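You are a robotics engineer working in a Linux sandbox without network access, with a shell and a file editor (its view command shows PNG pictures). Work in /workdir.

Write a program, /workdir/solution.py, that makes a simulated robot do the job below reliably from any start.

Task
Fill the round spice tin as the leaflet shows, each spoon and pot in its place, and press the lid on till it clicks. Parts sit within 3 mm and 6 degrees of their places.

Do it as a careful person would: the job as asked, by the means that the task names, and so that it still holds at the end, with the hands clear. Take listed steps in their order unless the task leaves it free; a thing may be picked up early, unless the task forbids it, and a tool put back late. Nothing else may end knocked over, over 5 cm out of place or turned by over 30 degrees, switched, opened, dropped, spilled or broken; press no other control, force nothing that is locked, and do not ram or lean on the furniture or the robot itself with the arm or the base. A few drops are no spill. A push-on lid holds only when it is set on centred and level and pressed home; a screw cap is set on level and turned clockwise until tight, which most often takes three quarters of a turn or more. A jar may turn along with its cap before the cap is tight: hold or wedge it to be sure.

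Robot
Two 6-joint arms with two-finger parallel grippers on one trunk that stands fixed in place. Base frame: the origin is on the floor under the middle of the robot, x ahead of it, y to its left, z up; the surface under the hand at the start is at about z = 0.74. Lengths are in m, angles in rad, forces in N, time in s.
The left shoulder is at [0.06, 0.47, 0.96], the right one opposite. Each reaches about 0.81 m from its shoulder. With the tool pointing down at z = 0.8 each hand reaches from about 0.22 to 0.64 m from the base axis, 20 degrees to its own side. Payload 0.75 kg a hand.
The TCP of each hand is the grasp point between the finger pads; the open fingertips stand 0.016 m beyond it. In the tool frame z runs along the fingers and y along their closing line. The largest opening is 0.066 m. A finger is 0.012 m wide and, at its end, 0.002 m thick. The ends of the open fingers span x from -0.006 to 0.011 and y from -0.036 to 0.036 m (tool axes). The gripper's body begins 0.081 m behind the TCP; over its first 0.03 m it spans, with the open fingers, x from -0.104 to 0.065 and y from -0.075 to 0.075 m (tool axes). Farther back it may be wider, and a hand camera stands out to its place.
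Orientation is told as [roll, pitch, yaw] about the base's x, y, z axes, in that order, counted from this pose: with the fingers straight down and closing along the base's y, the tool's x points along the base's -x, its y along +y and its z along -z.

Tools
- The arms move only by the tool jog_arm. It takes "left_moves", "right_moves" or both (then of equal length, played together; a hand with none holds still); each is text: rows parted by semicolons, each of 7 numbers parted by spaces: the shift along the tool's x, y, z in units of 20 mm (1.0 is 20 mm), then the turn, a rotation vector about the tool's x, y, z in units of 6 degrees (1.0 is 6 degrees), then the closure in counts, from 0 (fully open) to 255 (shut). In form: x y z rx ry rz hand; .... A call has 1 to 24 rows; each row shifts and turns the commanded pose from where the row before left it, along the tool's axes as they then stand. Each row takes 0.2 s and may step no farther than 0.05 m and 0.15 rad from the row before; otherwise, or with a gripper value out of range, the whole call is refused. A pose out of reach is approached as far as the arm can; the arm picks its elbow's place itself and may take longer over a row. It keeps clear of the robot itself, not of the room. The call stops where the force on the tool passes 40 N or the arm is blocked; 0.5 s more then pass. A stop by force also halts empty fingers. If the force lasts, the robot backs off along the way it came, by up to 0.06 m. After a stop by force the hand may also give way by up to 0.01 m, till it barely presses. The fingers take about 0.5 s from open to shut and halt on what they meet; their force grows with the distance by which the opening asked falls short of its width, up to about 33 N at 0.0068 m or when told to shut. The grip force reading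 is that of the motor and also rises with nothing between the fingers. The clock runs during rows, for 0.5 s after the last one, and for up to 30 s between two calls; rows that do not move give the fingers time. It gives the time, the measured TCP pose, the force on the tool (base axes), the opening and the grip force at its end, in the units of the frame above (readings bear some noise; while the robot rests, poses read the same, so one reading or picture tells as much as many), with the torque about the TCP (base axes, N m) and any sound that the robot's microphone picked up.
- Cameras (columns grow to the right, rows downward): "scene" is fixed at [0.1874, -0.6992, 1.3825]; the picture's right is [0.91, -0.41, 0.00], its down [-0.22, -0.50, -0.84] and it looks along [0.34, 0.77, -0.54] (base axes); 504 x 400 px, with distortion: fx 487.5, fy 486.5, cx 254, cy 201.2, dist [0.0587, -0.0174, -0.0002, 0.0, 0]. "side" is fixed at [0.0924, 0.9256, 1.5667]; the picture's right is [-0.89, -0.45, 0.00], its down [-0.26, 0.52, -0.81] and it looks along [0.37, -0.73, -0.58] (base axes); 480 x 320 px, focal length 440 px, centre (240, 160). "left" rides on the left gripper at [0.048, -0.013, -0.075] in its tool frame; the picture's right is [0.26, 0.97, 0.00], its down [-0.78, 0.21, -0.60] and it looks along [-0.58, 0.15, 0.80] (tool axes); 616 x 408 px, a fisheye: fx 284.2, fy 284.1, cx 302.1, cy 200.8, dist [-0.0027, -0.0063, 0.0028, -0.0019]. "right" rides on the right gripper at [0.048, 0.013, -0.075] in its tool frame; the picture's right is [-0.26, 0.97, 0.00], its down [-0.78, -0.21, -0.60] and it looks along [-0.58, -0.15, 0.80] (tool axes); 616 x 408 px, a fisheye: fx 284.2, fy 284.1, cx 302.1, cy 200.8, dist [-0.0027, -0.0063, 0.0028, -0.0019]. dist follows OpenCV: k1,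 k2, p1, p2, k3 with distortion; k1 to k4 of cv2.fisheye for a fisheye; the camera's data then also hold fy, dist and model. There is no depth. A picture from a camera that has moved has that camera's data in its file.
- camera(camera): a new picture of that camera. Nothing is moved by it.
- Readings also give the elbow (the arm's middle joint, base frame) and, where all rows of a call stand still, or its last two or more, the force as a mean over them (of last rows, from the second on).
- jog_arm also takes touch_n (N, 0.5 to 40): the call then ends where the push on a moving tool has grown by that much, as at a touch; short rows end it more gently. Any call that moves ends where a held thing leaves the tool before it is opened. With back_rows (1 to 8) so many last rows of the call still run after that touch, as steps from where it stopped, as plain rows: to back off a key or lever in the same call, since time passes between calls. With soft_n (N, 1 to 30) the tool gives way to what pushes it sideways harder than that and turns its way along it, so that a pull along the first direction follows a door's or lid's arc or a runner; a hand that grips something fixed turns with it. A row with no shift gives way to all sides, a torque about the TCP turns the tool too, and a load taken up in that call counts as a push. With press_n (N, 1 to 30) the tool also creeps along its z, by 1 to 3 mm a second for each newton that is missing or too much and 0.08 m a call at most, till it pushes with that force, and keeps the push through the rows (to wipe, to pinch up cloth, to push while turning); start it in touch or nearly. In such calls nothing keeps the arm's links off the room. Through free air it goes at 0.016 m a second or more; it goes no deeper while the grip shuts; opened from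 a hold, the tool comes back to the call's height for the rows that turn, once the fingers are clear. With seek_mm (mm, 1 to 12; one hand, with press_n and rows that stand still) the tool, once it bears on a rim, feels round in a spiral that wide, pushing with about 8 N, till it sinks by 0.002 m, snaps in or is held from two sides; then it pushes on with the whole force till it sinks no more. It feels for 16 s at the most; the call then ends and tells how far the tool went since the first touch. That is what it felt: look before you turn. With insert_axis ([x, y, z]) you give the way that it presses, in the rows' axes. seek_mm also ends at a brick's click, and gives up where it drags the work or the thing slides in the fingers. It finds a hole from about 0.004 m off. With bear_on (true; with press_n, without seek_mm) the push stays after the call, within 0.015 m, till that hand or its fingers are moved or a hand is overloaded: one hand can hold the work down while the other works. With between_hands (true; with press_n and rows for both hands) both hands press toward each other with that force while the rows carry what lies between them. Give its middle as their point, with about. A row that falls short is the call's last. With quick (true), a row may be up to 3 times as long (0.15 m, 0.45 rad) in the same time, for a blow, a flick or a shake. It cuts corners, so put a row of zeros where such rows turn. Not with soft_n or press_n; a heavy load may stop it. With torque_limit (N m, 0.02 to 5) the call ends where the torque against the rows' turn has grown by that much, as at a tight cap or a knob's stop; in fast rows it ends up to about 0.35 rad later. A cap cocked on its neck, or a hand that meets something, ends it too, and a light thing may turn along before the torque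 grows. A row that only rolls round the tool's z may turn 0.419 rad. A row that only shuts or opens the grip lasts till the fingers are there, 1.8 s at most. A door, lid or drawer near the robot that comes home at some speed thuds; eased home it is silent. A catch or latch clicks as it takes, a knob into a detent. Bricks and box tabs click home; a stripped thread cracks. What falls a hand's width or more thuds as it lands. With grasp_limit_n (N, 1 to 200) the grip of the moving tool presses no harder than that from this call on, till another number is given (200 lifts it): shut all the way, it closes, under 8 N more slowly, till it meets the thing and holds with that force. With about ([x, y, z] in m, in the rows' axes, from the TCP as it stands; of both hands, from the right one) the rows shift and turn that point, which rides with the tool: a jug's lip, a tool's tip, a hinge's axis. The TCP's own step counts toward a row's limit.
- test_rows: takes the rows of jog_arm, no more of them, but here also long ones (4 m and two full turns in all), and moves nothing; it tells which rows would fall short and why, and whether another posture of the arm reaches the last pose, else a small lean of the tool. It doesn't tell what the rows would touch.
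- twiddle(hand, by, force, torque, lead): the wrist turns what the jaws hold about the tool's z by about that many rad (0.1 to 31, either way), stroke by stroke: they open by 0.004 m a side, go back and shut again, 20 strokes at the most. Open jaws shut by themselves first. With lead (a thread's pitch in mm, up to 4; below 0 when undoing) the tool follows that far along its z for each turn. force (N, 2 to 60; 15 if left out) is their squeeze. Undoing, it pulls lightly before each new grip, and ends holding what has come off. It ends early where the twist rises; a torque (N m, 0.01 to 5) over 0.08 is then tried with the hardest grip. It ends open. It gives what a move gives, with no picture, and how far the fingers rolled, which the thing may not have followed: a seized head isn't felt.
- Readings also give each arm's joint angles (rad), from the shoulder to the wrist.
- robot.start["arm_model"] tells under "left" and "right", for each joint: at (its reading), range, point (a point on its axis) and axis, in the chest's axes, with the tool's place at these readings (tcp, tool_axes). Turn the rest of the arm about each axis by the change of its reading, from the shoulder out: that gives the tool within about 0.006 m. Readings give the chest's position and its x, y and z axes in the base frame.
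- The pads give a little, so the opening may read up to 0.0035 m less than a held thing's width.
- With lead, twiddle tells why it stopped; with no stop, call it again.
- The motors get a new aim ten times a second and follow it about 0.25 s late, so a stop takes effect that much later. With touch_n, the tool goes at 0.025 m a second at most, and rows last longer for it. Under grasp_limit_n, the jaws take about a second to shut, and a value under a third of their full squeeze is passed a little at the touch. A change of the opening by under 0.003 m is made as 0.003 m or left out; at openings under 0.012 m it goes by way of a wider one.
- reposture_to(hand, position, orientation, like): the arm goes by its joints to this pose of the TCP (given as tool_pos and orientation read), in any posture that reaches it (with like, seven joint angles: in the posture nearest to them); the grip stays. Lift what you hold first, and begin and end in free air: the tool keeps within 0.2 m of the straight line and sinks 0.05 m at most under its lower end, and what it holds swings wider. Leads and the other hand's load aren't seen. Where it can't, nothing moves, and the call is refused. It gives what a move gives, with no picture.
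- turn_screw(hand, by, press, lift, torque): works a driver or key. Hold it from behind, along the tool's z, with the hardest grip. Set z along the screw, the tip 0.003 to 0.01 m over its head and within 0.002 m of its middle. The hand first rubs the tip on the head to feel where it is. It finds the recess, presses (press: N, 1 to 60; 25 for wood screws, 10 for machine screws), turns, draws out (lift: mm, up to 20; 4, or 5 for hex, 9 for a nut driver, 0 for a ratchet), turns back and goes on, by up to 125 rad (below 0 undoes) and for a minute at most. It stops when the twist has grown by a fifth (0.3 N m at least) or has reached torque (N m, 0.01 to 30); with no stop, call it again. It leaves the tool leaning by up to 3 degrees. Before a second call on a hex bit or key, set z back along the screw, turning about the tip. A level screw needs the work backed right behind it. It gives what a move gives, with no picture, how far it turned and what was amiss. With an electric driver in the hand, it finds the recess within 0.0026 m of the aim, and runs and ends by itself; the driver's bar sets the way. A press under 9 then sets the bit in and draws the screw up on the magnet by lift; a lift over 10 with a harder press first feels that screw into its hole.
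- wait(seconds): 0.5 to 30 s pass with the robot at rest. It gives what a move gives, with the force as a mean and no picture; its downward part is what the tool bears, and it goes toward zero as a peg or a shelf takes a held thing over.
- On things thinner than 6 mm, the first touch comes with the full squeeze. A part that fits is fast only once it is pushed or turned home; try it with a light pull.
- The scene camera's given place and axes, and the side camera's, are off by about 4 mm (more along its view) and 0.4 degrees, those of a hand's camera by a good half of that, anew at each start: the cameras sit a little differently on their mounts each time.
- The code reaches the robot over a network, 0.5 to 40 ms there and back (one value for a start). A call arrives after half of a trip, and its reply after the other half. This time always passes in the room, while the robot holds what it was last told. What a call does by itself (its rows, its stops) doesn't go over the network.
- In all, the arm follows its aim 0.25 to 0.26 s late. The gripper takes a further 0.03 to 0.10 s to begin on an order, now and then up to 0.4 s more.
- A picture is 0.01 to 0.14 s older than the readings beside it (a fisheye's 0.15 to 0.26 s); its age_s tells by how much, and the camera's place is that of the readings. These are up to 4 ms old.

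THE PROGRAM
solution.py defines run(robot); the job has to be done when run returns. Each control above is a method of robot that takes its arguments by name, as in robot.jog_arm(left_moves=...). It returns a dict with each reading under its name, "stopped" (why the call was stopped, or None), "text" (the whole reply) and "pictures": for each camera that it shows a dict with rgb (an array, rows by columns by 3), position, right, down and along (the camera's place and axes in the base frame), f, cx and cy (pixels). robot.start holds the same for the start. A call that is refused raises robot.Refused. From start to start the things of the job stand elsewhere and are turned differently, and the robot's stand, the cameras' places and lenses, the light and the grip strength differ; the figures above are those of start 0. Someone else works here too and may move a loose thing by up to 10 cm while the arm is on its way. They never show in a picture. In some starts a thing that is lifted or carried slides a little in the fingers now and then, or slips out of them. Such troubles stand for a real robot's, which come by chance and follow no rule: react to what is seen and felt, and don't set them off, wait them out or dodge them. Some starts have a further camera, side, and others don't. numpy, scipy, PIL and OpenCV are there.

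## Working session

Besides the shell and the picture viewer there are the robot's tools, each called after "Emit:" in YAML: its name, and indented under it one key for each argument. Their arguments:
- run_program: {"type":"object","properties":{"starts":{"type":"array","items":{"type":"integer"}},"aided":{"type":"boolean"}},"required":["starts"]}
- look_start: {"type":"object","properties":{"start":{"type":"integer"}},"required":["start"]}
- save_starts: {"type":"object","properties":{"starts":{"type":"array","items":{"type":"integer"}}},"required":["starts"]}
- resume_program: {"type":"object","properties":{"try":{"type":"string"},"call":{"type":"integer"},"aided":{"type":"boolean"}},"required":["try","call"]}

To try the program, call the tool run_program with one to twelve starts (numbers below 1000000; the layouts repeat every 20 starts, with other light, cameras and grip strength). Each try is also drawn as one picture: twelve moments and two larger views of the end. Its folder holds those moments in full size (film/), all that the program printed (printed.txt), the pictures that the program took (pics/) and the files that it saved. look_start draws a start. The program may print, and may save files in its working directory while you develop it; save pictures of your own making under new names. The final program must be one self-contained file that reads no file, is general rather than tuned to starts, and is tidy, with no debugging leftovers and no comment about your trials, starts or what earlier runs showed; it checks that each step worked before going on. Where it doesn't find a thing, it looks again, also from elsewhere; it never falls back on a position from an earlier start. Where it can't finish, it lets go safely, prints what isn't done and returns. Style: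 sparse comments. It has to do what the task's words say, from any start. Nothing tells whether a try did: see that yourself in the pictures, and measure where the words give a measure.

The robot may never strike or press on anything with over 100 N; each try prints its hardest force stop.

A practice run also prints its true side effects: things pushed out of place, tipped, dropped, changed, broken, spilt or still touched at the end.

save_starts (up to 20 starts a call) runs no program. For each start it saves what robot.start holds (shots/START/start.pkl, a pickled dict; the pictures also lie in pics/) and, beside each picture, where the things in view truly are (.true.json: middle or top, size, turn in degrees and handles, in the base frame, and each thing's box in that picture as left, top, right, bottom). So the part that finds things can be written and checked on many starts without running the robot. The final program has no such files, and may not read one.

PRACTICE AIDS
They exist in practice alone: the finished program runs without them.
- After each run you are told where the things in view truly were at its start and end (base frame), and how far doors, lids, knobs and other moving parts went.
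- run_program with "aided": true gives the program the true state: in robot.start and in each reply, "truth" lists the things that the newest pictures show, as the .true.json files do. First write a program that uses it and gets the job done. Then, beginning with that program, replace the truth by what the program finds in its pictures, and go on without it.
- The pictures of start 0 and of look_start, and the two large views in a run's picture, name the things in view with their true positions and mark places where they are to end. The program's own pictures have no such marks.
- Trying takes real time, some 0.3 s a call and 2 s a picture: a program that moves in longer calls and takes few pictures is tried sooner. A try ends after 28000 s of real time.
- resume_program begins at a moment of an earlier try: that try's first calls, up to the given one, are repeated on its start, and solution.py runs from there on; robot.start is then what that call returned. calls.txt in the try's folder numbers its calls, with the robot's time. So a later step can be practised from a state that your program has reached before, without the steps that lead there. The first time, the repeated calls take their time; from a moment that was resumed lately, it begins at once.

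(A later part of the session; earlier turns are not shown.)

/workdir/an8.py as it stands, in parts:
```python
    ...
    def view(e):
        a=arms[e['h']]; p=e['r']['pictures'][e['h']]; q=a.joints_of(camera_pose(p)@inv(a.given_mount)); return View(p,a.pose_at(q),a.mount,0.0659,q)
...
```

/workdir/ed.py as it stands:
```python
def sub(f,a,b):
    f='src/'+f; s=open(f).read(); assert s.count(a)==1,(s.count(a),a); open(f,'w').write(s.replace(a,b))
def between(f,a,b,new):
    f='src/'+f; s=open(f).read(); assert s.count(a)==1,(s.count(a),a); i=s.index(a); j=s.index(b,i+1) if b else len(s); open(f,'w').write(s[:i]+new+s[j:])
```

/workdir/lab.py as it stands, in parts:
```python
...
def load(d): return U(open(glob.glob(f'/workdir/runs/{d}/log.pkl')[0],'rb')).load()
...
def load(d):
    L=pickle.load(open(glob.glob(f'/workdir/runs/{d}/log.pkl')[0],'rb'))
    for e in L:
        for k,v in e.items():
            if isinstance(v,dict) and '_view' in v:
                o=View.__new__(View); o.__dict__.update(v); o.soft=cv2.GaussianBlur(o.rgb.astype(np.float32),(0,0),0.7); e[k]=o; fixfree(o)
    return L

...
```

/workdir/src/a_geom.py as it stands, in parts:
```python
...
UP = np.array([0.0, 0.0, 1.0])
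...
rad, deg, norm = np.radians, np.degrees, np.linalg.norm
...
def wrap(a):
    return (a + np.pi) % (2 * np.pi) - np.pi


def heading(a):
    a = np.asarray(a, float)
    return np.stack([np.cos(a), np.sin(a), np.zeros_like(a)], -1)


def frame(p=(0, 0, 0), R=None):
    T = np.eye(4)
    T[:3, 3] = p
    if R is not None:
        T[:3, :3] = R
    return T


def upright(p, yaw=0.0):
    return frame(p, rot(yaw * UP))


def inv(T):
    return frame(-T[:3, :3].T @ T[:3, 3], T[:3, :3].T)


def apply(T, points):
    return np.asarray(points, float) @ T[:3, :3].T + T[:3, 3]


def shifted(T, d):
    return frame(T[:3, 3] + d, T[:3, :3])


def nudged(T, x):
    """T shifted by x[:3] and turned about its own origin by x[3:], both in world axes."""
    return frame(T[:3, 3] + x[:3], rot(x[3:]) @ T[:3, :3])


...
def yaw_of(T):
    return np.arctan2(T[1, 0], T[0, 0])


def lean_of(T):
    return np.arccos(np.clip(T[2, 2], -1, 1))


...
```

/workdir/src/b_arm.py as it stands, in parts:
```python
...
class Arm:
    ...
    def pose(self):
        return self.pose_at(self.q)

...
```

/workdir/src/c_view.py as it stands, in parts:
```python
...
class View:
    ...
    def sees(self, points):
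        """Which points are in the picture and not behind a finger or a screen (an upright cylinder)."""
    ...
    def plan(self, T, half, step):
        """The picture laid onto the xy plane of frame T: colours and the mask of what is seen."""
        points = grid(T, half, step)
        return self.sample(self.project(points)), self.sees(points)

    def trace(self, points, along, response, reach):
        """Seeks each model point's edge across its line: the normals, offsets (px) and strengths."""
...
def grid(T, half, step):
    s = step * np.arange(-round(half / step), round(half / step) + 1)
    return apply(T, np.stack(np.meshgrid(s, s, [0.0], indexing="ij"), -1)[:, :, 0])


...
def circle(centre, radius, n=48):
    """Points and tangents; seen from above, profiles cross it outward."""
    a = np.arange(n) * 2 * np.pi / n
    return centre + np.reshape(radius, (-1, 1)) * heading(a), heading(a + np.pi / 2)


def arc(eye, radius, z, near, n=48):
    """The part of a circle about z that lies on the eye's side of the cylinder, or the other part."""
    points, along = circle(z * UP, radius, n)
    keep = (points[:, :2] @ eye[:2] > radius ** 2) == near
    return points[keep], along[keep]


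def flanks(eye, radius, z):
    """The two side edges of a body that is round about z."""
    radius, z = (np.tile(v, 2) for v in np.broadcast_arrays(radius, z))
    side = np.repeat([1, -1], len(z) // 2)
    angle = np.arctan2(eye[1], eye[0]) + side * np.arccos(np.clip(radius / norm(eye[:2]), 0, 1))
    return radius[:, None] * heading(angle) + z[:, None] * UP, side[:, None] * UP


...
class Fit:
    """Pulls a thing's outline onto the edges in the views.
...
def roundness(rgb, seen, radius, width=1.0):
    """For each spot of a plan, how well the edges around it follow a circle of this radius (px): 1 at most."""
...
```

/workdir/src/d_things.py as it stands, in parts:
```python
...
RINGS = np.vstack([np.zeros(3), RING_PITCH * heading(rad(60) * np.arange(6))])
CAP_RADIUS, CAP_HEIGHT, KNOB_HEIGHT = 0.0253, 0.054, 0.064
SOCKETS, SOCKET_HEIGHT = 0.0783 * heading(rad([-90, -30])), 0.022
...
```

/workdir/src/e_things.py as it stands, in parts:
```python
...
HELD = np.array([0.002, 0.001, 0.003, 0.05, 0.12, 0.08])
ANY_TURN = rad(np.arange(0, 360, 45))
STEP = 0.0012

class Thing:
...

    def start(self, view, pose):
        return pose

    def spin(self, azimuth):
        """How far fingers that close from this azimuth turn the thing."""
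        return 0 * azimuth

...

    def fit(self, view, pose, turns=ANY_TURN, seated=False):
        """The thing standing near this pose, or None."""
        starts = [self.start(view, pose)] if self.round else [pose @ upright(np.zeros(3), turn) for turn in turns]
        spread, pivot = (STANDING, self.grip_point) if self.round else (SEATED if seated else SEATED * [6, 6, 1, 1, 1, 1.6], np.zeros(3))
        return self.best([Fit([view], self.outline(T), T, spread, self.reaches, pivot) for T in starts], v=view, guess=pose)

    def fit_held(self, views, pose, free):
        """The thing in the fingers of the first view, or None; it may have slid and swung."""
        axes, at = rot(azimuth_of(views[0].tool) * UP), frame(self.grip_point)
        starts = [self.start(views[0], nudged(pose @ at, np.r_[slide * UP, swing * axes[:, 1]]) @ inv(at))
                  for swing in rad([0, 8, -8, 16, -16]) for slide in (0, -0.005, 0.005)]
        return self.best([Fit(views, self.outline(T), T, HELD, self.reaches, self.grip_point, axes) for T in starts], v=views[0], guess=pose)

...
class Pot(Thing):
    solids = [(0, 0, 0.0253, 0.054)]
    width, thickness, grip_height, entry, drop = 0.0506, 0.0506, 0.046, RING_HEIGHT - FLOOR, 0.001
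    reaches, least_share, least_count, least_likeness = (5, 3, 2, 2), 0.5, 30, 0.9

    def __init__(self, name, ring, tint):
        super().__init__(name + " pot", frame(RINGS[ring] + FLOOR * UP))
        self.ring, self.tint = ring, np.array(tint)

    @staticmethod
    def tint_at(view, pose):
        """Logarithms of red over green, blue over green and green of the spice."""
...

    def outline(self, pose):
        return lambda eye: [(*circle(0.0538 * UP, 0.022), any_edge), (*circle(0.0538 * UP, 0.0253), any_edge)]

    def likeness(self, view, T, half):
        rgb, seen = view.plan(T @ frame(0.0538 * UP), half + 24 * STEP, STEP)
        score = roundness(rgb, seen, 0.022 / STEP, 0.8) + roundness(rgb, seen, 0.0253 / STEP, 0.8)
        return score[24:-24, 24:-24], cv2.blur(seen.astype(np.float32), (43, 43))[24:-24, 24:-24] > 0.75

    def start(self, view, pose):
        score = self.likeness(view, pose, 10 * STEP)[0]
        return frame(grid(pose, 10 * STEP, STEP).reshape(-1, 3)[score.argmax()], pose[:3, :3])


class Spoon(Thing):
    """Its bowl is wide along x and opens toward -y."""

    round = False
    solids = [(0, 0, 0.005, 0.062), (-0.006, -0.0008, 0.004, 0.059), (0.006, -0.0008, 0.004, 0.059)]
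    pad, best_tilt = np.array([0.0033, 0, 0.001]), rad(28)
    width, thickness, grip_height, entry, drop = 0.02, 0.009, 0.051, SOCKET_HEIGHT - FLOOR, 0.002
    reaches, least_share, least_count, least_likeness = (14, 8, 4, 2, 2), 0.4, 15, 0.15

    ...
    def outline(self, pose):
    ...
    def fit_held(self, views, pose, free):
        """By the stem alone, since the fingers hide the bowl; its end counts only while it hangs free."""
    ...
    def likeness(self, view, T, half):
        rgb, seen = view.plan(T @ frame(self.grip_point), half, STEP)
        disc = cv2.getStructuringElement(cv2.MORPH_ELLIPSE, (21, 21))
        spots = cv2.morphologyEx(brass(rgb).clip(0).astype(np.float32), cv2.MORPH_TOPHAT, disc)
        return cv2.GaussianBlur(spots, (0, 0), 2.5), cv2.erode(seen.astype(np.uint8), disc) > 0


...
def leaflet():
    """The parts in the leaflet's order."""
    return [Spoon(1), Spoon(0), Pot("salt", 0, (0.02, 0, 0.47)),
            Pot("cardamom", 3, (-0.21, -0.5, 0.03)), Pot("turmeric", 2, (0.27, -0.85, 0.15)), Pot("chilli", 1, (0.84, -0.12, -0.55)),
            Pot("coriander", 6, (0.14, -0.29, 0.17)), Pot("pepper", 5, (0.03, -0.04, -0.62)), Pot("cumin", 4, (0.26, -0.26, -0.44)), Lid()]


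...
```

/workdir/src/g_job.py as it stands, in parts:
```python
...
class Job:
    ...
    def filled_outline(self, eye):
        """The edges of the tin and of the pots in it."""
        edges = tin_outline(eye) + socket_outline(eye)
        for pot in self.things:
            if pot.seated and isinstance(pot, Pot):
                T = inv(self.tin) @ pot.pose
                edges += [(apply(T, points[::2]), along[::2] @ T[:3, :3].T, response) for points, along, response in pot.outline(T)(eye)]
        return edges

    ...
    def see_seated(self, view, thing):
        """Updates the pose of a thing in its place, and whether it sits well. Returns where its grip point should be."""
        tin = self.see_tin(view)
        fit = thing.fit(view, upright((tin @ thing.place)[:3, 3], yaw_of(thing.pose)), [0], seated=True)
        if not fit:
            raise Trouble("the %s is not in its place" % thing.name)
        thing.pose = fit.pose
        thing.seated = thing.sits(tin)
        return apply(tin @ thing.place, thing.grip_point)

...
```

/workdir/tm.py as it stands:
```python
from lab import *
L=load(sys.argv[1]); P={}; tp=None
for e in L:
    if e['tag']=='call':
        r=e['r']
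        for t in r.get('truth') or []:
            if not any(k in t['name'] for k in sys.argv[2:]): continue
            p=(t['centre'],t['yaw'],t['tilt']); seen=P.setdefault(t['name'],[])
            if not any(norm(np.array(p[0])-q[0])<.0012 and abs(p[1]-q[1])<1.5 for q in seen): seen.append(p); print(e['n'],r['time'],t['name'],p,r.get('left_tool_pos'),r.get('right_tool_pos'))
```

```bash
cd /workdir && python3 lv.py 021_start2 t 158 500 | cut -c1-150 | grep -v SITS; python3 tm.py 021_start2 'spice tin' | grep -v -e lid -e leaflet | cut -c1-70
```

```text
162 # 114 fit spoon 0.85/50 n8 [652.6  85.4 748.3] yaw -79 lean 0.5 d [-1.3  0.   0.3] | err [-2.6  4.6  0.3] yaw -81 tilt 0
167 # 118 fit spoon 0.87/54 n8 [651.4  85.7 747.9] yaw -77 lean 0.8 d [-1.2  0.3 -0.4] | err [-4.   4.9 -0.1] yaw -81 tilt 0
173 # 123 gripped 0.0035
174 # 123 MSG turn 20 merit -3.6 az -75
180 # 127 fit spoon 0.75/33 n10 [333.6 -87.5 822.3] yaw -69 lean 13.5 d [-2.   1.8  0.4] | err [ 1.4  0.3 -0.6] yaw -71 tilt 6
190 # 134 fit spoon 0.69/61 n10 [ 361.  -191.1  781.7] yaw -70 lean 6.8 d [-0.2 -0.7 -0.3] | err [-0.1  3.4 -0.5] yaw -71 tilt 8
207 # 149 tin 0.46/156 [ 401.2 -117.3  738.1] yaw -90 lean 0.3 | err [ 3.3  5.8 -1.9] yaw -91 tilt 0
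208 # 149 fit spoon 0.57/25 n5 [ 358.9 -185.4  750.9] yaw -71 lean 1.7 d [-0.1  0.5 -0. ] | err [ 0.3  2.4 -0.1] yaw -73 tilt 3
209 # 149 down [-1.5  0.6  8.5] lean 1.7
217 # 155 fit spoon 0.65/37 n1 [ 358.1 -185.9  743.5] yaw -74 lean 1.3 d [-0.4 -0.2  0.7] | err [-0.3  2.7 -0.5] yaw -73 tilt 0
219 # 155 PLAN square right merit -3.0 tilt 25 az 92 -> 92
226 # 160 fit spoon 0.43/22 n1 [ 358.9 -186.1  744. ] yaw -72 lean 1.4 d [-0.3  0.1  0. ] | err [ 0.2  3.6 -0. ] yaw -73 tilt 0
233 # 164 fit spoon 0.56/32 n1 [ 358.5 -186.2  744.4] yaw -71 lean 1.0 d [-0.5  0.2  0. ] | err [0.1 3.  0.4] yaw -73 tilt 0
240 # 169 gripped 0.0049
248 # 175 fit spoon 0.69/38 n1 [ 355.  -187.4  744.2] yaw -89 lean 5.3 d [0.3 0.1 0.3] | err [0.1 3.4 0.1] yaw -90 tilt 6
250 # 175 PLAN square right merit -3.0 tilt 21 az 91 -> 91
255 # 178 fit spoon 0.63/32 n1 [ 354.2 -187.7  743.9] yaw -89 lean 4.6 d [-0.4 -0.1  0.1] | err [-0.3  3.1 -0.2] yaw -90 tilt 6
262 # 182 fit spoon 0.69/38 n1 [ 355.  -187.6  744.4] yaw -89 lean 5.5 d [ 0.4 -0.   0.5] | err [0.1 3.1 0.3] yaw -90 tilt 6
269 # 187 gripped 0.0049
277 # 193 fit spoon 0.58/30 n1 [ 352.8 -187.3  743.7] yaw -96 lean 5.2 d [ 0.1 -0.1 -0.2] | err [ 0.1  3.2 -0.4] yaw -97 tilt 7
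279 # 193 PLAN square right merit -3.0 tilt 21 az 90 -> 90
284 # 196 fit spoon 0.53/27 n1 [ 352.7 -187.4  743.8] yaw -97 lean 4.8 d [ 0.  -0.1  0. ] | err [ 0.2  3.4 -0.3] yaw -97 tilt 7
291 # 200 fit spoon 0.62/34 n1 [ 352.9 -187.3  744.5] yaw -96 lean 5.5 d [ 0.4 -0.2  0.5] | err [0.  2.9 0.4] yaw -97 tilt 7
295 # 202 gripped 0.0049
303 # 208 fit spoon 0.52/26 n1 [ 347.7 -187.7  743.6] yaw -92 lean 0.3 d [-0.3  0.   0. ] | err [ 0.7  3.4 -0.4] yaw -93 tilt 0
305 # 208 PLAN spoon left merit -3.9 tilt 25 az -24 -> -96
311 # 213 fit spoon 0.76/38 n8 [639.1 157.1 748. ] yaw -84 lean 0.7 d [-3.2  1.4  0. ] | err [-1.3  5.2  0. ] yaw -83 tilt 0
316 # 217 fit spoon 0.71/41 n8 [637.9 156.9 748.3] yaw -83 lean 1.1 d [-1.2 -0.2  0.2] | err [-2.5  5.3  0.2] yaw -83 tilt 0
322 # 222 gripped 0.014
323 # 222 MSG turn 0 merit -2.7 az -34
330 # 227 fit spoon 0.77/33 n10 [ 311.  -105.6  825.9] yaw -94 lean 4.5 d [-1.2  0.5  1.6] | err [-2.   4.2  2.8] yaw -92 tilt 4
340 # 234 fit spoon 0.68/57 n10 [ 315.6 -124.4  781.7] yaw -94 lean 8.0 d [ 0.9 -5.  -0.3] | err [0.5 3.3 0.4] yaw -32 tilt 8
363 # 254 fit spoon 0.50/20 n5 [ 308.9 -109.7  762.1] yaw -93 lean 4.9 d [-2.   1.4  0.1] | err [0.  2.6 0. ] yaw -30 tilt 5
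364 # 254 down [-7.4 -4.4 19. ] lean 4.9
372 # 259 fit spoon 0.58/48 n10 [ 307.2 -103.2  775. ] yaw -94 lean 7.9 d [ 1.1 -0.2  0.3] | err [ 1.2  1.7 -0.3] yaw -30 tilt 6
388 # 274 tin 0.10/8 [ 392.1 -123.3  740.4] yaw -93 lean 0.1 | err [14.1 -5.4  0.4] yaw -97 tilt 0
389 # 274 MSG the tin is not where it was
1 0.8 spice tin ([0.398, -0.123, 0.762], -90.0, 0) [0.3756, 0.1814, 1.
169 283.5 spice tin ([0.395, -0.124, 0.762], -92.0, 0) [0.3296, 0.3264
202 322.9 spice tin ([0.391, -0.126, 0.762], -93.0, 0) [0.3288, 0.3269
260 396.2 spice tin ([0.378, -0.118, 0.762], -97.0, 0) [0.2933, -0.079
```

```bash
cd /workdir && python3 lv.py 021_start3 t 158 800 | cut -c1-150 | grep -v -e SITS -e 'fit lid' | awk 'NR>9' | grep -v -e '# 25[0-9] fit' -e '# 33[0-9] fit'; python3 tm.py 021_start3 'salt' | cut -c1-70
```

```text
219 # 150 down [-0.  -0.1  9.6] lean 4.7
227 # 156 fit spoon 0.68/39 n1 [ 381.6 -189.2  744.5] yaw -70 lean 0.8 d [0.4 0.1 0.9] | err [-4.4  2.4  0.5] yaw -70 tilt 0
229 # 156 PLAN square right merit -2.7 tilt 14 az -80 -> -80
237 # 162 fit spoon 0.50/26 n1 [ 380.8 -189.3  742.5] yaw -70 lean 1.5 d [ 0.  -0.1  0.2] | err [-5.4  2.  -1.5] yaw -70 tilt 0
245 # 167 fit spoon 0.54/30 n1 [ 381.3 -188.8  744. ] yaw -69 lean 1.1 d [ 0.3 -0.   0.4] | err [-4.9  2.7  0. ] yaw -70 tilt 0
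249 # 169 gripped 0.0056
256 # 175 tin 0.47/54 [ 402.5 -115.1  740. ] yaw -80 lean 0.0 | err [-4.5  3.9 -0. ] yaw -80 tilt 0
257 # 175 fit spoon 0.62/29 n1 [ 376.1 -189.   743.3] yaw -78 lean 1.2 d [-0.1 -0.1  0.4] | err [-5.2  1.5 -0.7] yaw -80 tilt 0
259 # 175 PLAN spoon left merit -4.4 tilt 33 az -34 -> -83
266 # 181 fit spoon 0.79/44 n8 [654.  129.5 748.1] yaw -85 lean 3.1 d [0.1 0.3 0.1] | err [-6.4  3.5  0.1] yaw -86 tilt 6
273 # 187 fit spoon 0.85/51 n8 [653.5 129.2 747.4] yaw -85 lean 2.6 d [-0.5 -0.2 -0.7] | err [-7.1  3.4 -0.6] yaw -86 tilt 6
279 # 192 gripped 0.0041
280 # 192 MSG turn 0 merit -2.3 az -83
286 # 196 fit spoon 0.56/24 n10 [325.4 -97.7 810.7] yaw -80 lean 7.4 d [ 0.2 -5.2 -4. ] | err [-4.  -2.7 -5.6] yaw -80 tilt 6
296 # 203 fit spoon 0.71/62 n10 [ 324.8 -125.8  785.2] yaw -80 lean 1.3 d [-1.1  5.1  7.2] | err [-5.7  2.6  1.2] yaw -80 tilt 2
312 # 216 fit spoon 0.70/31 n5 [ 325.2 -127.2  751.6] yaw -81 lean 0.9 d [0.1 0.8 0. ] | err [-5.6  3.3  0.6] yaw -81 tilt 2
313 # 216 down [-1.1  0.3  8. ] lean 0.9
321 # 222 fit spoon 0.40/21 n1 [ 325.1 -128.3  744.4] yaw -84 lean 4.1 d [-0.3  0.3 -0.2] | err [-5.5  3.8  0.3] yaw -89 tilt 6
322 # 222 MSG the spoon is not in its place
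372 # 260 fit spoon 0.67/26 n8 [ 325.4 -126.3  747.9] yaw -87 lean 0.5 d [ 1.4 -1.5 -0.1] | err [-5.8  3.5  3.9] yaw -89 tilt 6
373 # 260 fit spoon 0.58/35 n8 [ 326.2 -126.1  748. ] yaw -98 lean 3.0 d [ 2.2 -1.3 -0. ] | err [-6.2  4.7  3.9] yaw -89 tilt 6
374 # 260 fit spoon 0.53/33 n8 [ 325.7 -124.7  748. ] yaw -99 lean 3.7 d [ 1.7  0.1 -0. ] | err [-7.   6.4  3.9] yaw -89 tilt 6
375 # 260 fit spoon 0.40/23 n8 [337.9 -93.3 748.1] yaw 94 lean 1.2 d [-0.5 -3.3  0.1] | err [ 6.5 36.2  4.1] yaw -89 tilt 6
376 # 260 fit spoon 0.39/23 n8 [336.9 -87.  747.9] yaw 91 lean 1.2 d [-1.5  3.  -0.1] | err [ 5.5 43.5  3.9] yaw -89 tilt 6
377 # 260 fit spoon 0.00/0 n8 [338.4 -90.  748. ] yaw 0 lean 0.0 d [0. 0. 0.] | err [ 7.4 40.   4. ] yaw -89 tilt 6
378 # 260 fit spoon 0.00/0 n8 [ 381.6 -139.2  748. ] yaw -0 lean 0.0 d [0. 0. 0.] | err [50.6 -9.2  4. ] yaw -89 tilt 6
379 # 260 fit spoon 0.46/28 n8 [ 384.6 -137.2  747.9] yaw 84 lean 0.7 d [ 3.   2.  -0.1] | err [53.6 -6.8  3.9] yaw -89 tilt 6
380 # 260 fit spoon 0.50/29 n8 [ 383.5 -135.4  747.8] yaw -144 lean 1.0 d [ 1.9  3.8 -0.2] | err [52.5 -4.9  3.8] yaw -89 tilt 6
381 # 260 fit spoon 0.00/0 n8 [313.2  84.  748. ] yaw 0 lean 0.0 d [0. 0. 0.] | err [-17.8 214.    4. ] yaw -89 tilt 6
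382 # 260 fit spoon 0.12/7 n8 [306.7  83.5 748. ] yaw 19 lean 1.9 d [-6.5 -0.5 -0. ] | err [-25.3 213.1   4. ] yaw -89 tilt 6
383 # 260 fit spoon 0.19/11 n8 [321.9  83.2 747.9] yaw 24 lean 2.3 d [ 8.7 -0.8 -0.1] | err [ -7.8 213.3   3.9] yaw -89 tilt 6
395 # 260 PLAN square right merit -3.7 tilt 14 az 101 -> 101
402 # 265 fit spoon 0.66/33 n1 [ 325.4 -129.2  743.1] yaw -89 lean 4.8 d [-0.2  0.5  0.4] | err [-5.5  3.4 -1. ] yaw -89 tilt 6
410 # 270 fit spoon 0.60/33 n1 [ 325.4 -129.6  744.7] yaw -91 lean 5.1 d [-0.1  0.5  1.3] | err [-4.9  2.   0.5] yaw -89 tilt 6
417 # 275 gripped 0.0056
426 # 282 fit spoon 0.54/28 n1 [ 321.2 -129.9  743. ] yaw -81 lean 5.2 d [0.  0.  0.1] | err [-5.6  2.6 -1.2] yaw -81 tilt 6
428 # 282 PLAN square right merit -3.8 tilt 14 az 101 -> 101
433 # 285 fit spoon 0.54/25 n1 [ 320.2 -129.8  742.4] yaw -81 lean 4.6 d [-0.5 -0.2 -0.1] | err [-6.2  2.5 -1.7] yaw -81 tilt 6
440 # 289 fit spoon 0.58/30 n1 [ 321.4 -130.1  743.6] yaw -83 lean 5.0 d [0.6 0.  0.3] | err [-5.2  2.1 -0.5] yaw -81 tilt 6
447 # 294 gripped 0.0052
453 # 298 fit spoon 0.58/28 n1 [ 316.  -131.3  742.9] yaw -79 lean 1.4 d [-0.   0.1  0.1] | err [-5.6  2.3 -1.1] yaw -80 tilt 0
455 # 298 PLAN salt pot left merit -0.7 tilt 32 az 70 -> -70
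461 # 303 fit salt pot 0.29/28 n1 [388.2 143.9 740.9] yaw 2 lean 0.9 d [-0.6 -3.7  0.9] | err [-8.2 -1.2  0.9] yaw 105 tilt 0
462 # 303 MSG the salt pot is not where it was
520 # 341 PLAN salt pot left merit -0.7 tilt 32 az 70 -> -70
525 # 345 fit salt pot 0.68/65 n1 [389.9 148.  739.2] yaw -0 lean 0.5 d [-1.3  0.4 -0.8] | err [-6.2  2.9 -0.8] yaw 105 tilt 0
530 # 349 fit salt pot 0.55/53 n1 [389.7 147.8 739.1] yaw 0 lean 0.2 d [-0.1 -0.3 -0.1] | err [-6.3  2.7 -0.9] yaw 105 tilt 0
534 # 352 gripped 0.0488
535 # 352 MSG turn 300 merit -0.1 az -70
542 # 357 fit salt pot 0.40/38 n15 [384.5 -92.5 815.1] yaw -140 lean 2.0 d [-1.1  5.5  0.9] | err [-5.3  7.5  0.1] yaw -35 tilt 1
543 # 357 MSG the salt pot is not in the hand
1 0.8 salt pot ([0.396, 0.145, 0.767], 105.0, 0) [0.3197, 0.1512, 1.02
353 569.3 salt pot ([0.394, 0.148, 0.785], 105.0, 1) [0.3904, 0.1423, 
354 574.6 salt pot ([0.401, -0.03, 0.843], 4.0, 1) [0.3948, -0.0369, 0
355 578.1 salt pot ([0.39, -0.101, 0.842], -35.0, 1) [0.3849, -0.1066,
```

```bash
cd /workdir && cat > an45.py <<'E'
# true spoon state around releases
from lab import *
for run in sys.argv[1:]:
    L=load(run); C=[e for e in L if e['tag']=='call' and e['name']=='jog_arm']; prev={'left':.066,'right':.066}
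    def sp(e,h):
        p=np.array(e['r'][h+'_tool_pos']); S=[t for t in e['r'].get('truth',[]) if t['name']=='spice spoon']; Tn=[t for t in e['r'].get('truth',[]) if t['name']=='spice tin']
        if not S: return '?'
        t=min(S,key=lambda t:norm(np.array(t['centre'])[:2]-p[:2])); return '%d/%d/%d'%(round(t['centre'][2]*1e3)-775,t['tilt'],t['yaw']-(Tn[0]['yaw'] if Tn else 0))
    for k,e in enumerate(C):
        h='left' if 'left_moves' in e['kw'] else 'right'; o=e['r'][h+'_opening']
        if .002<prev[h]<.016 and o>prev[h]+.004:
            S=[c for c in C[max(k-5,0):k+2] if h+'_moves' in c['kw']]
            print(run[-8:],e['n'],h,' '.join(('['+sp(c,h)+']') if c is e else sp(c,h) for c in S))
        prev[h]=o
E
python3 an45.py 016_start0 016_start3 017_start0 017_start3 021_start0 021_start1 021_start2 021_start3
```

```text
6_start0 152 left 21/1/16 23/3/17 8/2/18 3/2/17 [0/0/17] 0/0/17
6_start0 169 right 0/0/17 0/0/17 0/3/2 0/3/3 0/4/3 [0/0/3] 0/0/3
6_start0 174 left [4/0/0] 4/0/0
6_start3 149 left 23/3/7 24/3/7 9/3/7 1/3/7 [0/1/8] 0/0/10
6_start3 171 right 0/0/10 0/0/10 0/0/10 0/5/0 0/5/0 [0/6/0] 0/0/0
6_start3 177 left [4/0/-4] 4/0/-4
7_start0 140 left 20/3/18 27/2/18 11/3/18 3/3/17 [0/0/18] 0/0/19
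7_start0 158 right 0/0/19 0/0/19 0/5/1 0/5/2 0/5/3 [0/6/3] 0/0/2
7_start0 163 left [4/0/2] 4/0/2
7_start0 201 left 22/6/1 20/5/0 5/5/0 0/5/0 [0/6/0] 0/6/-1
7_start0 207 right 0/0/2 [0/6/-1] 0/6/-1
7_start0 221 right 0/7/-1 0/7/-1 0/5/2 0/4/2 0/3/2 [0/0/2] 0/0/1
7_start0 225 right 0/5/2 0/4/2 0/3/2 0/0/2 0/0/1 [0/0/1] 0/0/1
7_start3 153 left 23/2/5 23/2/4 7/3/4 0/3/4 [0/0/5] 0/0/5
7_start3 174 right 0/0/4 0/0/5 0/0/5 1/3/0 1/3/0 [0/0/0] 0/0/0
7_start3 180 left [4/6/-3] 4/6/-3
1_start0 151 left 25/7/20 25/7/20 7/8/21 0/7/21 [0/7/21] 0/7/21
1_start0 169 right 0/7/21 0/7/21 0/4/6 1/1/6 1/1/6 [0/0/6] 0/6/5
1_start0 173 right 0/4/6 1/1/6 1/1/6 0/0/6 0/6/5 [0/6/5] 0/6/5
1_start0 187 right 0/6/5 0/1/2 0/1/3 0/1/3 0/1/3 [0/0/3] 0/0/3
1_start0 192 left [4/0/-1] 4/0/-1
1_start0 244 left 23/2/63 22/2/63 9/2/62 1/2/62 [0/0/62] 0/0/62
1_start0 248 left 9/2/62 1/2/62 0/0/62 0/0/62 [0/0/62] 0/0/62
1_start0 288 right [0/0/62] 0/0/62
1_start1 148 left 23/1/-1 23/1/-1 8/0/-1 0/0/-1 [0/0/-1] 0/0/-1
1_start1 152 left 8/0/-1 0/0/-1 0/0/-1 0/0/-1 [4/0/-5] 4/0/-5
1_start2 152 left 23/4/17 22/3/17 8/3/18 2/3/18 [0/0/18] 0/0/18
1_start2 172 right 0/0/18 0/0/18 0/3/2 0/3/2 0/3/2 [0/0/2] 0/6/2
1_start2 176 right 0/3/2 0/3/2 0/3/2 0/0/2 0/6/2 [0/6/2] 0/6/2
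1_start2 190 right 0/6/2 0/6/2 0/1/-1 0/1/-1 0/1/-1 [0/0/-1] 0/7/-5
1_start2 194 right 0/1/-1 0/1/-1 0/1/-1 0/0/-1 0/7/-5 [0/7/-5] 0/7/-5
1_start2 205 right 0/7/-5 0/7/-5 0/3/0 1/3/1 0/2/1 [0/0/1] 0/0/1
1_start2 210 left [4/0/11] 4/0/11
1_start3 153 left 21/1/8 21/2/8 9/2/8 0/2/9 [0/0/9] 0/0/9
1_start3 172 right 0/0/9 0/0/9 0/5/0 0/5/0 0/5/0 [0/0/0] 0/0/0
1_start3 178 left [4/6/-6] 4/6/-6
1_start3 219 left 22/2/-1 22/2/-1 7/2/-1 0/2/-1 [0/6/-9] 0/6/-9
1_start3 223 left 7/2/-1 0/2/-1 0/6/-9 0/6/-9 [0/6/-9] 0/6/-9
1_start3 263 right [0/6/-9] 0/6/-9
1_start3 279 right 0/6/-8 0/5/0 0/5/0 0/4/0 0/4/0 [0/0/0] 0/6/-1
1_start3 283 right 0/5/0 0/4/0 0/4/0 0/0/0 0/6/-1 [0/6/-1] 0/6/-1
1_start3 295 right 0/6/-1 0/6/-1 0/6/-1 0/6/-1 0/3/-1 [0/0/-1] 0/0/0
```

```bash
cd /workdir && python3 lv.py 021_start3 p 461 542 530 321 525 426
```

```text
(no output)
```

View /workdir/v/a.png

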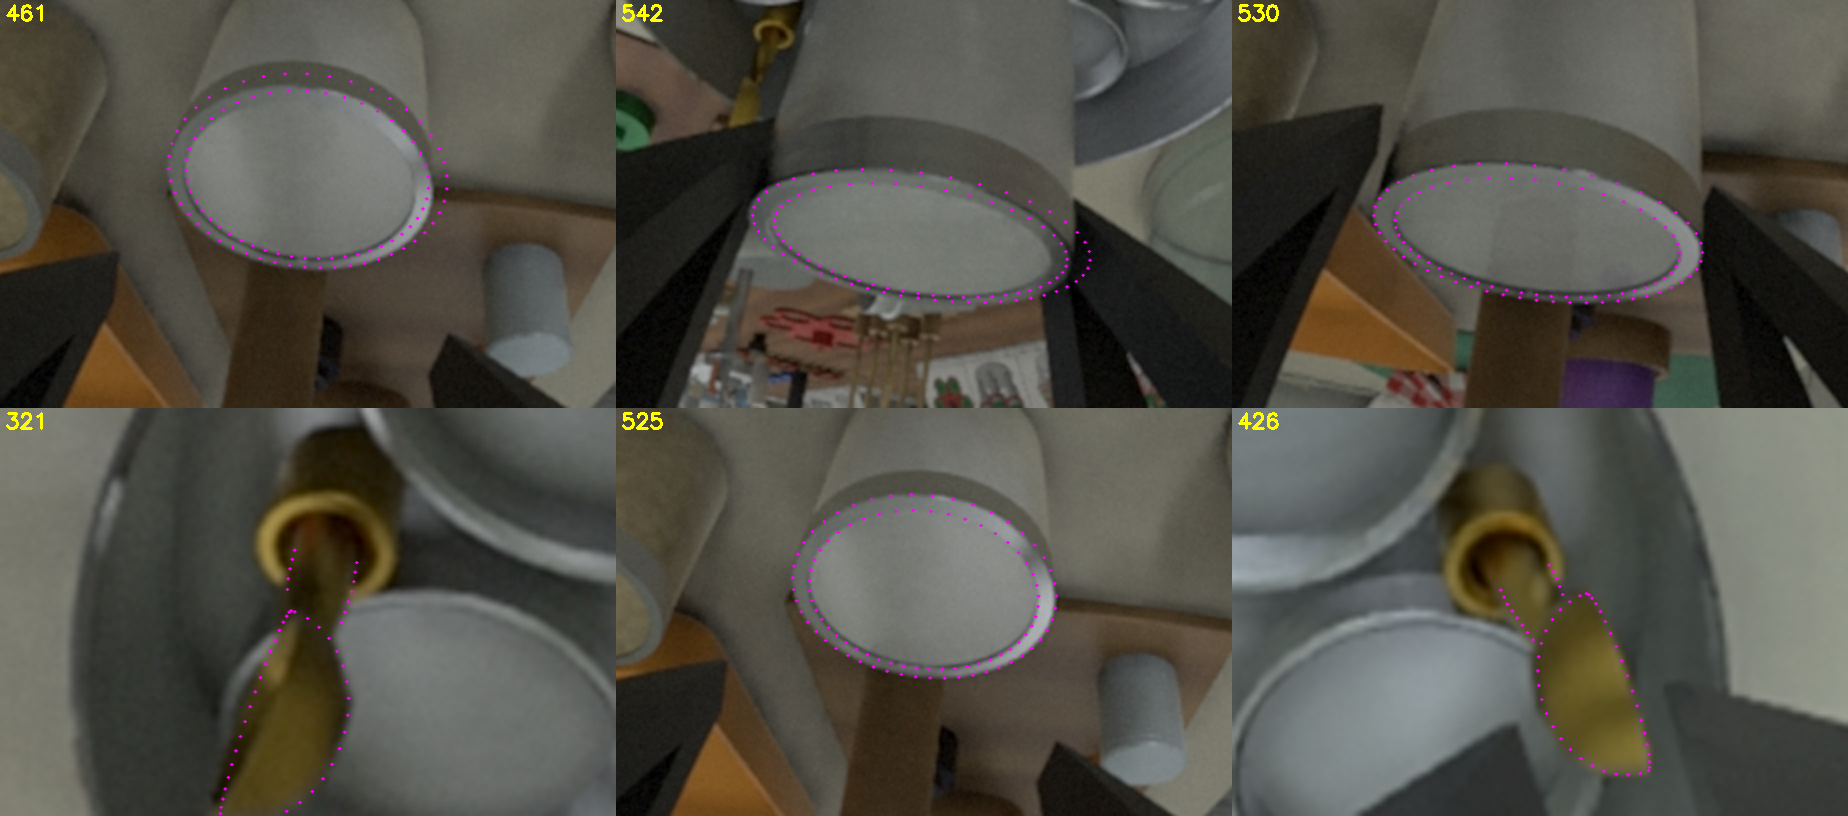

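```bash
cd /workdir && cat lab.py | head -40; cat > an46.py <<'E'
from lab import *
E=[]
for run in ('017_start0','021_start3'):
    E+=[e for e in load(run) if e['tag']=='fit' and 'pot' in e['name'] and e['share']>.55]
print(len(E))
def off(f,vals):
    out=[]
    for x in vals:
        o=[]
        for e in E:
            v,T=e['v'],e['T']; p,a=f(apply(inv(T),v.eye),x); p=apply(T,p); a=a@T[:3,:3].T; s=v.sees(p)
            if s.sum()>3:
                n,of,st=v.trace(p[s],a[s],any_edge,2); o+=list((st>1)&(abs(of)<.8))
        out.append('%.4f:%.2f'%(x,np.mean(o)))
    print(' '.join(out))
off(lambda eye,z:arc(eye,.0253,z,True,48),np.arange(.042,.049,.0005))
off(lambda eye,r:flanks(eye,r,np.linspace(.047,.052,4)),np.arange(.0235,.027,.0003))
off(lambda eye,r:flanks(eye,r,np.linspace(.01,.04,8)),np.arange(.0225,.026,.0003))
off(lambda eye,z:arc(eye,.024,z,True,48),np.arange(-.002,.005,.0005))
off(lambda eye,r:circle(.0538*UP,r),np.arange(.021,.0262,.0003))
E
python3 an46.py
```

```text
import pickle, glob, sys, os, numpy as np, cv2
from show import *
np.set_printoptions(precision=2,suppress=True,linewidth=170)
for f in sorted(glob.glob('/workdir/src/[a-z]_*.py')): exec(compile(open(f).read(),f,'exec'))
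class U(pickle.Unpickler):
    def find_class(s,m,n):
        if not m.startswith(('numpy','builtins','collections','copyreg')) and n in globals(): return globals()[n]
        return super().find_class(m,n)
def load(d): return U(open(glob.glob(f'/workdir/runs/{d}/log.pkl')[0],'rb')).load()
def gam(im,g=0.7): return (255*(im/255.)**g).astype(np.uint8)
def load(d):
    L=pickle.load(open(glob.glob(f'/workdir/runs/{d}/log.pkl')[0],'rb'))
    for e in L:
        for k,v in e.items():
            if isinstance(v,dict) and '_view' in v:
                o=View.__new__(View); o.__dict__.update(v); o.soft=cv2.GaussianBlur(o.rgb.astype(np.float32),(0,0),0.7); e[k]=o; fixfree(o)
    return L

def fixfree(o):
    if o.free is None or o.free.ndim==2:
        f=np.zeros(o.rgb.shape[:2],np.uint8); f[4:-4,4:-4]=1; f&=cv2.circle(np.zeros_like(f),tuple(int(c) for c in o.centre),300,1,-1)
        o.free=np.dstack([f]+[o.beside_finger(s) for s in (1,-1)])
def note(*a,**k): pass
class FR:
    def __init__(s,st): s.start=st
def big(v,c=None,r=None,s=3,g=0.7):
    H,W=v.rgb.shape[:2]
    if c is None: x0,y0,x1,y1=0,0,W,H
    else:
        rx,ry=(r,r) if np.isscalar(r) else r
        x0=int(np.clip(c[0]-rx,0,W-2*rx)); y0=int(np.clip(c[1]-ry,0,H-2*ry)); x1,y1=x0+2*rx,y0+2*ry
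    im=cv2.resize(gam(v.rgb[y0:y1,x0:x1],g),None,fx=s,fy=s,interpolation=cv2.INTER_CUBIC)
    def dots(px,col=(255,0,0),rr=1):
        for p in np.reshape(px,(-1,2)):
            if np.abs(p).max()<1e4: cv2.circle(im,tuple(int(round(t*16)) for t in (p-[x0,y0]+.5)*s-.5),int(rr*16),col,-1,cv2.LINE_AA,4)
    return im,dots

def recal(d):
    """redo the calibration of a logged run; its views get poses in the true frame"""
    from truth import truth
22
0.0420:0.12 0.0425:0.12 0.0430:0.13 0.0435:0.11 0.0440:0.12 0.0445:0.11 0.0450:0.13 0.0455:0.38 0.0460:0.63 0.0465:0.45 0.0470:0.22 0.0475:0.10 0.0480:0.10 0.0485:0.07
0.0235:0.07 0.0238:0.12 0.0241:0.15 0.0244:0.20 0.0247:0.20 0.0250:0.31 0.0253:0.48 0.0256:0.44 0.0259:0.06 0.0262:0.05 0.0265:0.08 0.0268:0.13
0.0225:0.11 0.0228:0.14 0.0231:0.19 0.0234:0.19 0.0237:0.19 0.0240:0.14 0.0243:0.18 0.0246:0.23 0.0249:0.38 0.0252:0.50 0.0255:0.32 0.0258:0.12
-0.0020:0.22 -0.0015:0.25 -0.0010:0.29 -0.0005:0.30 0.0000:0.31 0.0005:0.36 0.0010:0.30 0.0015:0.23 0.0020:0.16 0.0025:0.13 0.0030:0.12 0.0035:0.10 0.0040:0.08 0.0045:0.09
0.0210:0.10 0.0213:0.20 0.0216:0.43 0.0219:0.77 0.0222:0.65 0.0225:0.22 0.0228:0.10 0.0231:0.06 0.0234:0.06 0.0237:0.06 0.0240:0.05 0.0243:0.09 0.0246:0.14 0.0249:0.33 0.0252:0.61 0.0255:0.57 0.0258:0.31 0.0261:0.18
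```

```bash
cd /workdir && python3 - <<'E'
from ed import *
between('e_things.py','''    def outline(self, pose):
        return lambda eye: [(*circle(0.0538''','''    def likeness(self, view, T, half):
        rgb, seen = view.plan(T @ frame(0.0538''','''    def outline(self, pose):
        return lambda eye: [(*part, any_edge) for part in (
            circle(CAP_HEIGHT * UP, WINDOW_RADIUS, 40), circle(CAP_HEIGHT * UP, CAP_RADIUS, 40),
            arc(eye, CAP_RADIUS, 0.0461, True), flanks(eye, CAP_RADIUS, np.linspace(0.016, 0.052, 7)))]

''')
between('e_things.py','''        rgb, seen = view.plan(T @ frame(0.0538''','''        return score[24:-24''','''        rgb, seen = view.plan(T @ frame(CAP_HEIGHT * UP), half + 24 * STEP, STEP)
        score = roundness(rgb, seen, WINDOW_RADIUS / STEP, 0.8) + roundness(rgb, seen, CAP_RADIUS / STEP, 0.8)
''')
between('e_things.py','''    def start(self, view, pose):
        score''','''class Spoon''','''    def starts(self, view, pose):
        score, points = self.likeness(view, pose, 10 * STEP)[0], grid(pose, 10 * STEP, STEP)
        best = points.reshape(-1, 3)[score.argmax()]
        return [pose] + [frame(best + d, pose[:3, :3]) for d in (0, *0.003 * heading(rad(np.arange(0, 360, 60))))]


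''')
sub('e_things.py','''    def start(self, view, pose):
        return pose
''','''    def starts(self, view, pose):
        return [pose]
''')
sub('e_things.py','''    def spin(self, azimuth):
        return wrap(2 * azimuth) / 2
''','''    def starts(self, view, pose):
        return [pose @ upright(np.zeros(3), turn) for turn in rad(np.arange(0, 360, 45))]

    def spin(self, azimuth):
        return wrap(2 * azimuth) / 2
''')
sub('e_things.py',"ANY_TURN = rad(np.arange(0, 360, 45))\n","")
sub('e_things.py',"def fit(self, view, pose, turns=ANY_TURN, seated=False):","def fit(self, view, pose, seated=False):")
sub('e_things.py',"        starts = [self.start(view, pose)] if self.round else [pose @ upright(np.zeros(3), turn) for turn in turns]\n","")
sub('e_things.py',"self.reaches, pivot) for T in starts], v=view, guess=pose)","self.reaches, pivot) for T in self.starts(view, pose)], v=view, guess=pose, seated=seated)")
sub('e_things.py',"""        starts = [self.start(views[0], nudged(pose @ at, np.r_[slide * UP, swing * axes[:, 1]]) @ inv(at))
                  for swing in rad([0, 8, -8, 16, -16]) for slide in (0, -0.005, 0.005)]
        return self.best([Fit(views, self.outline(T), T, HELD, self.reaches, self.grip_point, axes) for T in starts], v=views[0], guess=pose)""",
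"""        starts = [nudged(pose @ at, np.r_[slide * UP + shift * axes[:, 0], swing * axes[:, 1]]) @ inv(at)
                  for swing in rad([0, 8, -8]) for slide in (0, -0.004, 0.004) for shift in (0, -0.003, 0.003)]
        return self.best([Fit(views, self.outline(T), T, HELD, self.reaches, self.grip_point, axes) for T in starts], v=views[0], guess=pose)""")
sub('d_things.py',"CAP_RADIUS, CAP_HEIGHT, KNOB_HEIGHT = 0.0253, 0.054, 0.064","CAP_RADIUS, WINDOW_RADIUS, CAP_HEIGHT, KNOB_HEIGHT = 0.0253, 0.022, 0.0538, 0.064")
sub('g_job.py',"yaw_of(thing.pose)), [0], seated=True)","yaw_of(thing.pose)), seated=True)")
sub('g_job.py',"for points, along, response in pot.outline(T)(eye)]","for points, along, response in pot.outline(T)(eye)[:2]]")
sub('g_job.py',"(apply(T, points[::2]), along[::2] @","(apply(T, points), along @")
E
cat > an47.py <<'E'
# refit logged pot / spoon views
from lab import *
import time
kind=sys.argv[1]; rs=np.random.RandomState(0); np.set_printoptions(precision=1); LAST=[]
def note(t,**k): LAST.append(k)
import lab; lab.note=note
for run in sys.argv[2:]:
    L=load(run); TR=[]; off=None; found=False
    for i,e in enumerate(L):
        if e['tag']=='call' and e['r'].get('truth'): TR=e['r']['truth']
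        if e['tag']=='survey': found=False
        if e['tag']=='found': found=True
        if e['tag']=='tin' and e['share']>.5:
            t=[t for t in TR if t['name']=='spice tin']
            if t: off=e['T'][:3,3]+[0,0,.022]-t[0]['centre']
        if e['tag']=='fit' and kind in e['name'] and found and 'low' not in e:
            th=[t for t in leaflet() if t.name==e['name']][0]; held=e['n'] in (15,27); out=[]
            for k in range(2):
                G=shifted(e['guess'],np.r_[rs.randn(2)*(.001 if held or kind=='spoon' else .003)*k,0]); t0=time.time()
                f=th.fit_held([e['v']],G,True) if held else th.fit(e['v'],G,seated=e.get('seated',e['n']==1)); b=LAST[-1]
                c=apply(b['T'],[0,0,{'spoon':.031,'lid':.032}.get(e['name'],.027)]); t=min([t for t in TR if t['name'].endswith(e['name'])],key=lambda t:norm(c-t['centre']))
                out.append('%.2f/%d %s lean %.0f/%d'%(b['share'],b['count'],(c-t['centre']-(0 if off is None else off))*1e3,deg(lean_of(b['T'])),t['tilt'])+(' dyaw %.0f'%deg(wrap(yaw_of(b['T'])-rad(t['yaw']))) if kind=='spoon' else ''))
            print(run[1:3]+run[-1],i,e['name'][:4],'H' if held else 'S',' | '.join(out))
print('%.2f s'%(time.time()-t0))
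E
python3 an47.py pot 017_start0 021_start3
```

```text
170 335 salt S 0.64/72 [-0.6  0.3 -1.2] lean 0/0 | 0.64/72 [-0.6  0.3 -1.1] lean 0/0
170 340 salt S 0.61/69 [-0.9  0.3 -0.3] lean 1/0 | 0.63/71 [-0.9  0.2 -0.2] lean 1/0
170 354 salt H 0.60/68 [ 0.4 -1.7  0.2] lean 1/1 | 0.56/63 [ 0.4 -1.6  0.2] lean 0/1
170 360 salt H 0.58/65 [-0.3 -0.7 -0.8] lean 1/1 | 0.58/66 [-0.6 -0.4 -0.1] lean 2/1
170 367 salt H 0.66/75 [ 0.5 -1.1 -1.8] lean 1/1 | 0.59/67 [-0.1 -0.9 -2.2] lean 1/1
170 374 salt S 0.62/71 [ 0.1 -0.8 -1.2] lean 0/0 | 0.62/71 [ 0.1 -0.7 -1.2] lean 0/0
170 380 card S 0.76/86 [-0.  -1.1  0.4] lean 0/0 | 0.71/79 [ 0.  -1.2  0.5] lean 0/0
170 386 card S 0.67/75 [ 0.4 -1.2  0.5] lean 0/0 | 0.61/68 [ 0.4 -1.2  0.4] lean 0/0
170 400 card H 0.69/77 [-0.5 -1.4  0.8] lean 1/0 | 0.69/77 [-0.5 -1.4  0.8] lean 1/0
170 406 card H 0.80/90 [ 0.  -0.8 -1.5] lean 1/0 | 0.79/89 [ 0.1 -0.8 -1.5] lean 1/0
170 423 card H 0.79/88 [-0.4 -0.7 -1. ] lean 1/1 | 0.46/49 [-5.7 -0.7  2.6] lean 3/1
170 431 card S 0.79/88 [-0.5 -0.5  0.4] lean 1/0 | 0.76/85 [-0.5 -0.5  0.4] lean 1/0
170 438 turm S 0.82/92 [ 0.2 -1.3  1. ] lean 0/0 | 0.83/93 [ 0.3 -1.3  1. ] lean 0/0
170 443 turm S 0.68/77 [ 0.5 -1.6  0.8] lean 0/0 | 0.64/72 [ 0.5 -1.7  0.8] lean 0/0
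170 456 turm H 0.67/76 [ 0.7 -0.9 -0.1] lean 1/1 | 0.68/77 [ 0.8 -0.9 -0.2] lean 2/1
170 462 turm H 0.56/63 [ 0.3 -0.9 -1.2] lean 1/0 | 0.52/59 [ 0.8 -2.1 -0.2] lean 1/0
170 473 turm H 0.76/86 [-0.7  0.7 -1.7] lean 3/3 | 0.73/82 [-0.8  0.9 -1.7] lean 3/3
170 480 turm S 0.77/87 [ 0.2  0.9 -1. ] lean 1/0 | 0.77/87 [ 0.3  0.9 -1. ] lean 1/0
170 487 chil S 0.75/85 [-0.8  0.6 -0.2] lean 0/0 | 0.73/83 [-0.8  0.7 -0.2] lean 0/0
170 492 chil S 0.65/74 [-1.4  0.3  0.5] lean 0/0 | 0.66/75 [-1.4  0.4  0.5] lean 0/0
170 506 chil H 0.69/78 [-0.6  0.8 -1.1] lean 1/1 | 0.66/75 [-0.8  1.2 -0.9] lean 1/1
170 512 chil H 0.69/78 [-0.1  0.  -1.7] lean 1/1 | 0.74/84 [-0.   0.  -1.7] lean 1/1
213 461 salt S 0.72/82 [-1.7  0.6 -1.4] lean 0/0 | 0.67/76 [-1.7  0.7 -1.5] lean 0/0
213 525 salt S 0.75/85 [-1.5  0.6 -0.6] lean 1/0 | 0.73/82 [-1.5  0.5 -0.5] lean 0/0
213 530 salt S 0.62/70 [-1.5  0.  -0.4] lean 0/0 | 0.59/67 [-1.5  0.1 -0.5] lean 0/0
213 542 salt H 0.53/60 [-0.2  0.2 -1.3] lean 2/1 | 0.52/59 [-0.1 -0.7 -1.7] lean 2/1
0.17 s
```

```bash
cd /workdir && python3 - <<'E'
from ed import *
sub('e_things.py',"= (5, 3, 2, 2), 0.5, 30, 0.9","= (7, 4, 3, 2), 0.45, 30, 0.9")
E
python3 an47.py pot 017_start0 021_start3 | awk '{print $5,$(NF/2+4)}' | tr '\n' ';'; python3 an47.py spoon 017_start3 021_start0 021_start2 021_start3 > /tmp/o.txt; wc -l /tmp/o.txt; python3 - <<'E'
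import re
for l in open('/tmp/o.txt'):
    m=re.findall(r'(0\.\d\d)/\d+ .*?lean (\d+)/(\d+) dyaw (-?\d+)',l)
    if any(float(s)<.5 or abs(int(a)-int(b))>2 or abs(int(y))>5 for s,a,b,y in m): print(l.strip())
E
```

```text
0.65/74 0.65/74;0.63/71 0.60/68;0.65/73 0.61/69;0.64/72 0.62/70;0.58/65 0.63/71;0.71/80 0.59/67;0.76/86 0.76/85;0.69/77 0.67/75;0.68/76 0.68/76;0.79/89 0.79/89;0.82/92 0.61/68;0.81/91 0.81/91;0.84/94 0.81/91;0.72/81 0.73/82;0.65/73 0.72/81;0.59/67 0.62/70;0.78/88 0.76/86;0.76/86 [;0.73/83 0.78/89;0.64/73 0.66/75;0.67/76 [-0.7;0.73/82 0.72/81;0.73/82 0.70/79;0.75/85 0.75/85;0.60/68 0.60/68;0.54/62 0.53/60; ;53 /tmp/o.txt
173 227 spoo S 0.55/31 [-0.  -0.5 -0.9] lean 1/0 dyaw 7 | 0.62/35 [-0.6  0.9 -0.2] lean 0/0 dyaw 5
173 237 spoo S 0.49/26 [-0.9 -1.7 -0.9] lean 2/0 dyaw 1 | 0.53/28 [-0.8 -1.5 -0.9] lean 2/0 dyaw 1
210 222 spoo S 0.50/29 [ 2.3 -1.8 -1.9] lean 4/7 dyaw -1 | 0.53/31 [ 1.7 -0.8 -1.8] lean 3/7 dyaw -1
210 238 spoo S 0.64/38 [ 0.2 -0.6 -0.2] lean 5/7 dyaw 0 | 0.66/39 [ 0.1 -0.5 -0.2] lean 4/7 dyaw 0
210 258 spoo S 0.71/37 [-0.1  0.  -0.7] lean 5/6 dyaw 1 | 0.70/37 [-1.1 -0.3 -0.8] lean 3/6 dyaw 5
210 361 spoo S 0.49/25 [ 0.   0.1 -0.7] lean 1/0 dyaw 0 | 0.51/26 [ 0.  -0.1 -0.7] lean 1/0 dyaw -0
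210 440 spoo S 0.56/31 [-0.9 -0.6 -0.1] lean 2/0 dyaw 0 | 0.62/34 [-1.1 -1.2 -0.2] lean 3/0 dyaw 2
212 226 spoo S 0.43/22 [-0.4  0.2 -0.8] lean 1/0 dyaw 1 | 0.46/24 [-0.5 -0.  -0.7] lean 2/0 dyaw 1
212 277 spoo S 0.58/30 [-0.1 -0.  -1. ] lean 5/7 dyaw 1 | 0.47/23 [-0.5  0.7 -1.3] lean 5/7 dyaw 2
212 284 spoo S 0.53/27 [-0.2  0.4 -1. ] lean 5/7 dyaw -0 | 0.62/31 [-1.   0.7 -1.3] lean 3/7 dyaw 1
213 237 spoo S 0.50/26 [-0.3 -1.  -1. ] lean 1/0 dyaw 0 | 0.47/25 [-0. -1. -1.] lean 2/0 dyaw 1
213 266 spoo S 0.79/44 [-1.8  0.2 -0.4] lean 3/6 dyaw 1 | 0.68/38 [-2.   0.3 -0.3] lean 4/6 dyaw 1
213 273 spoo S 0.85/51 [-2.5  0.1 -1.1] lean 3/6 dyaw 1 | 0.80/49 [-2.6  0.2 -1.1] lean 3/6 dyaw 1
213 433 spoo S 0.54/25 [-2.1 -0.1 -1.5] lean 5/6 dyaw 0 | 0.14/6 [ 4.1  1.8 -1.3] lean 2/6 dyaw 6
```

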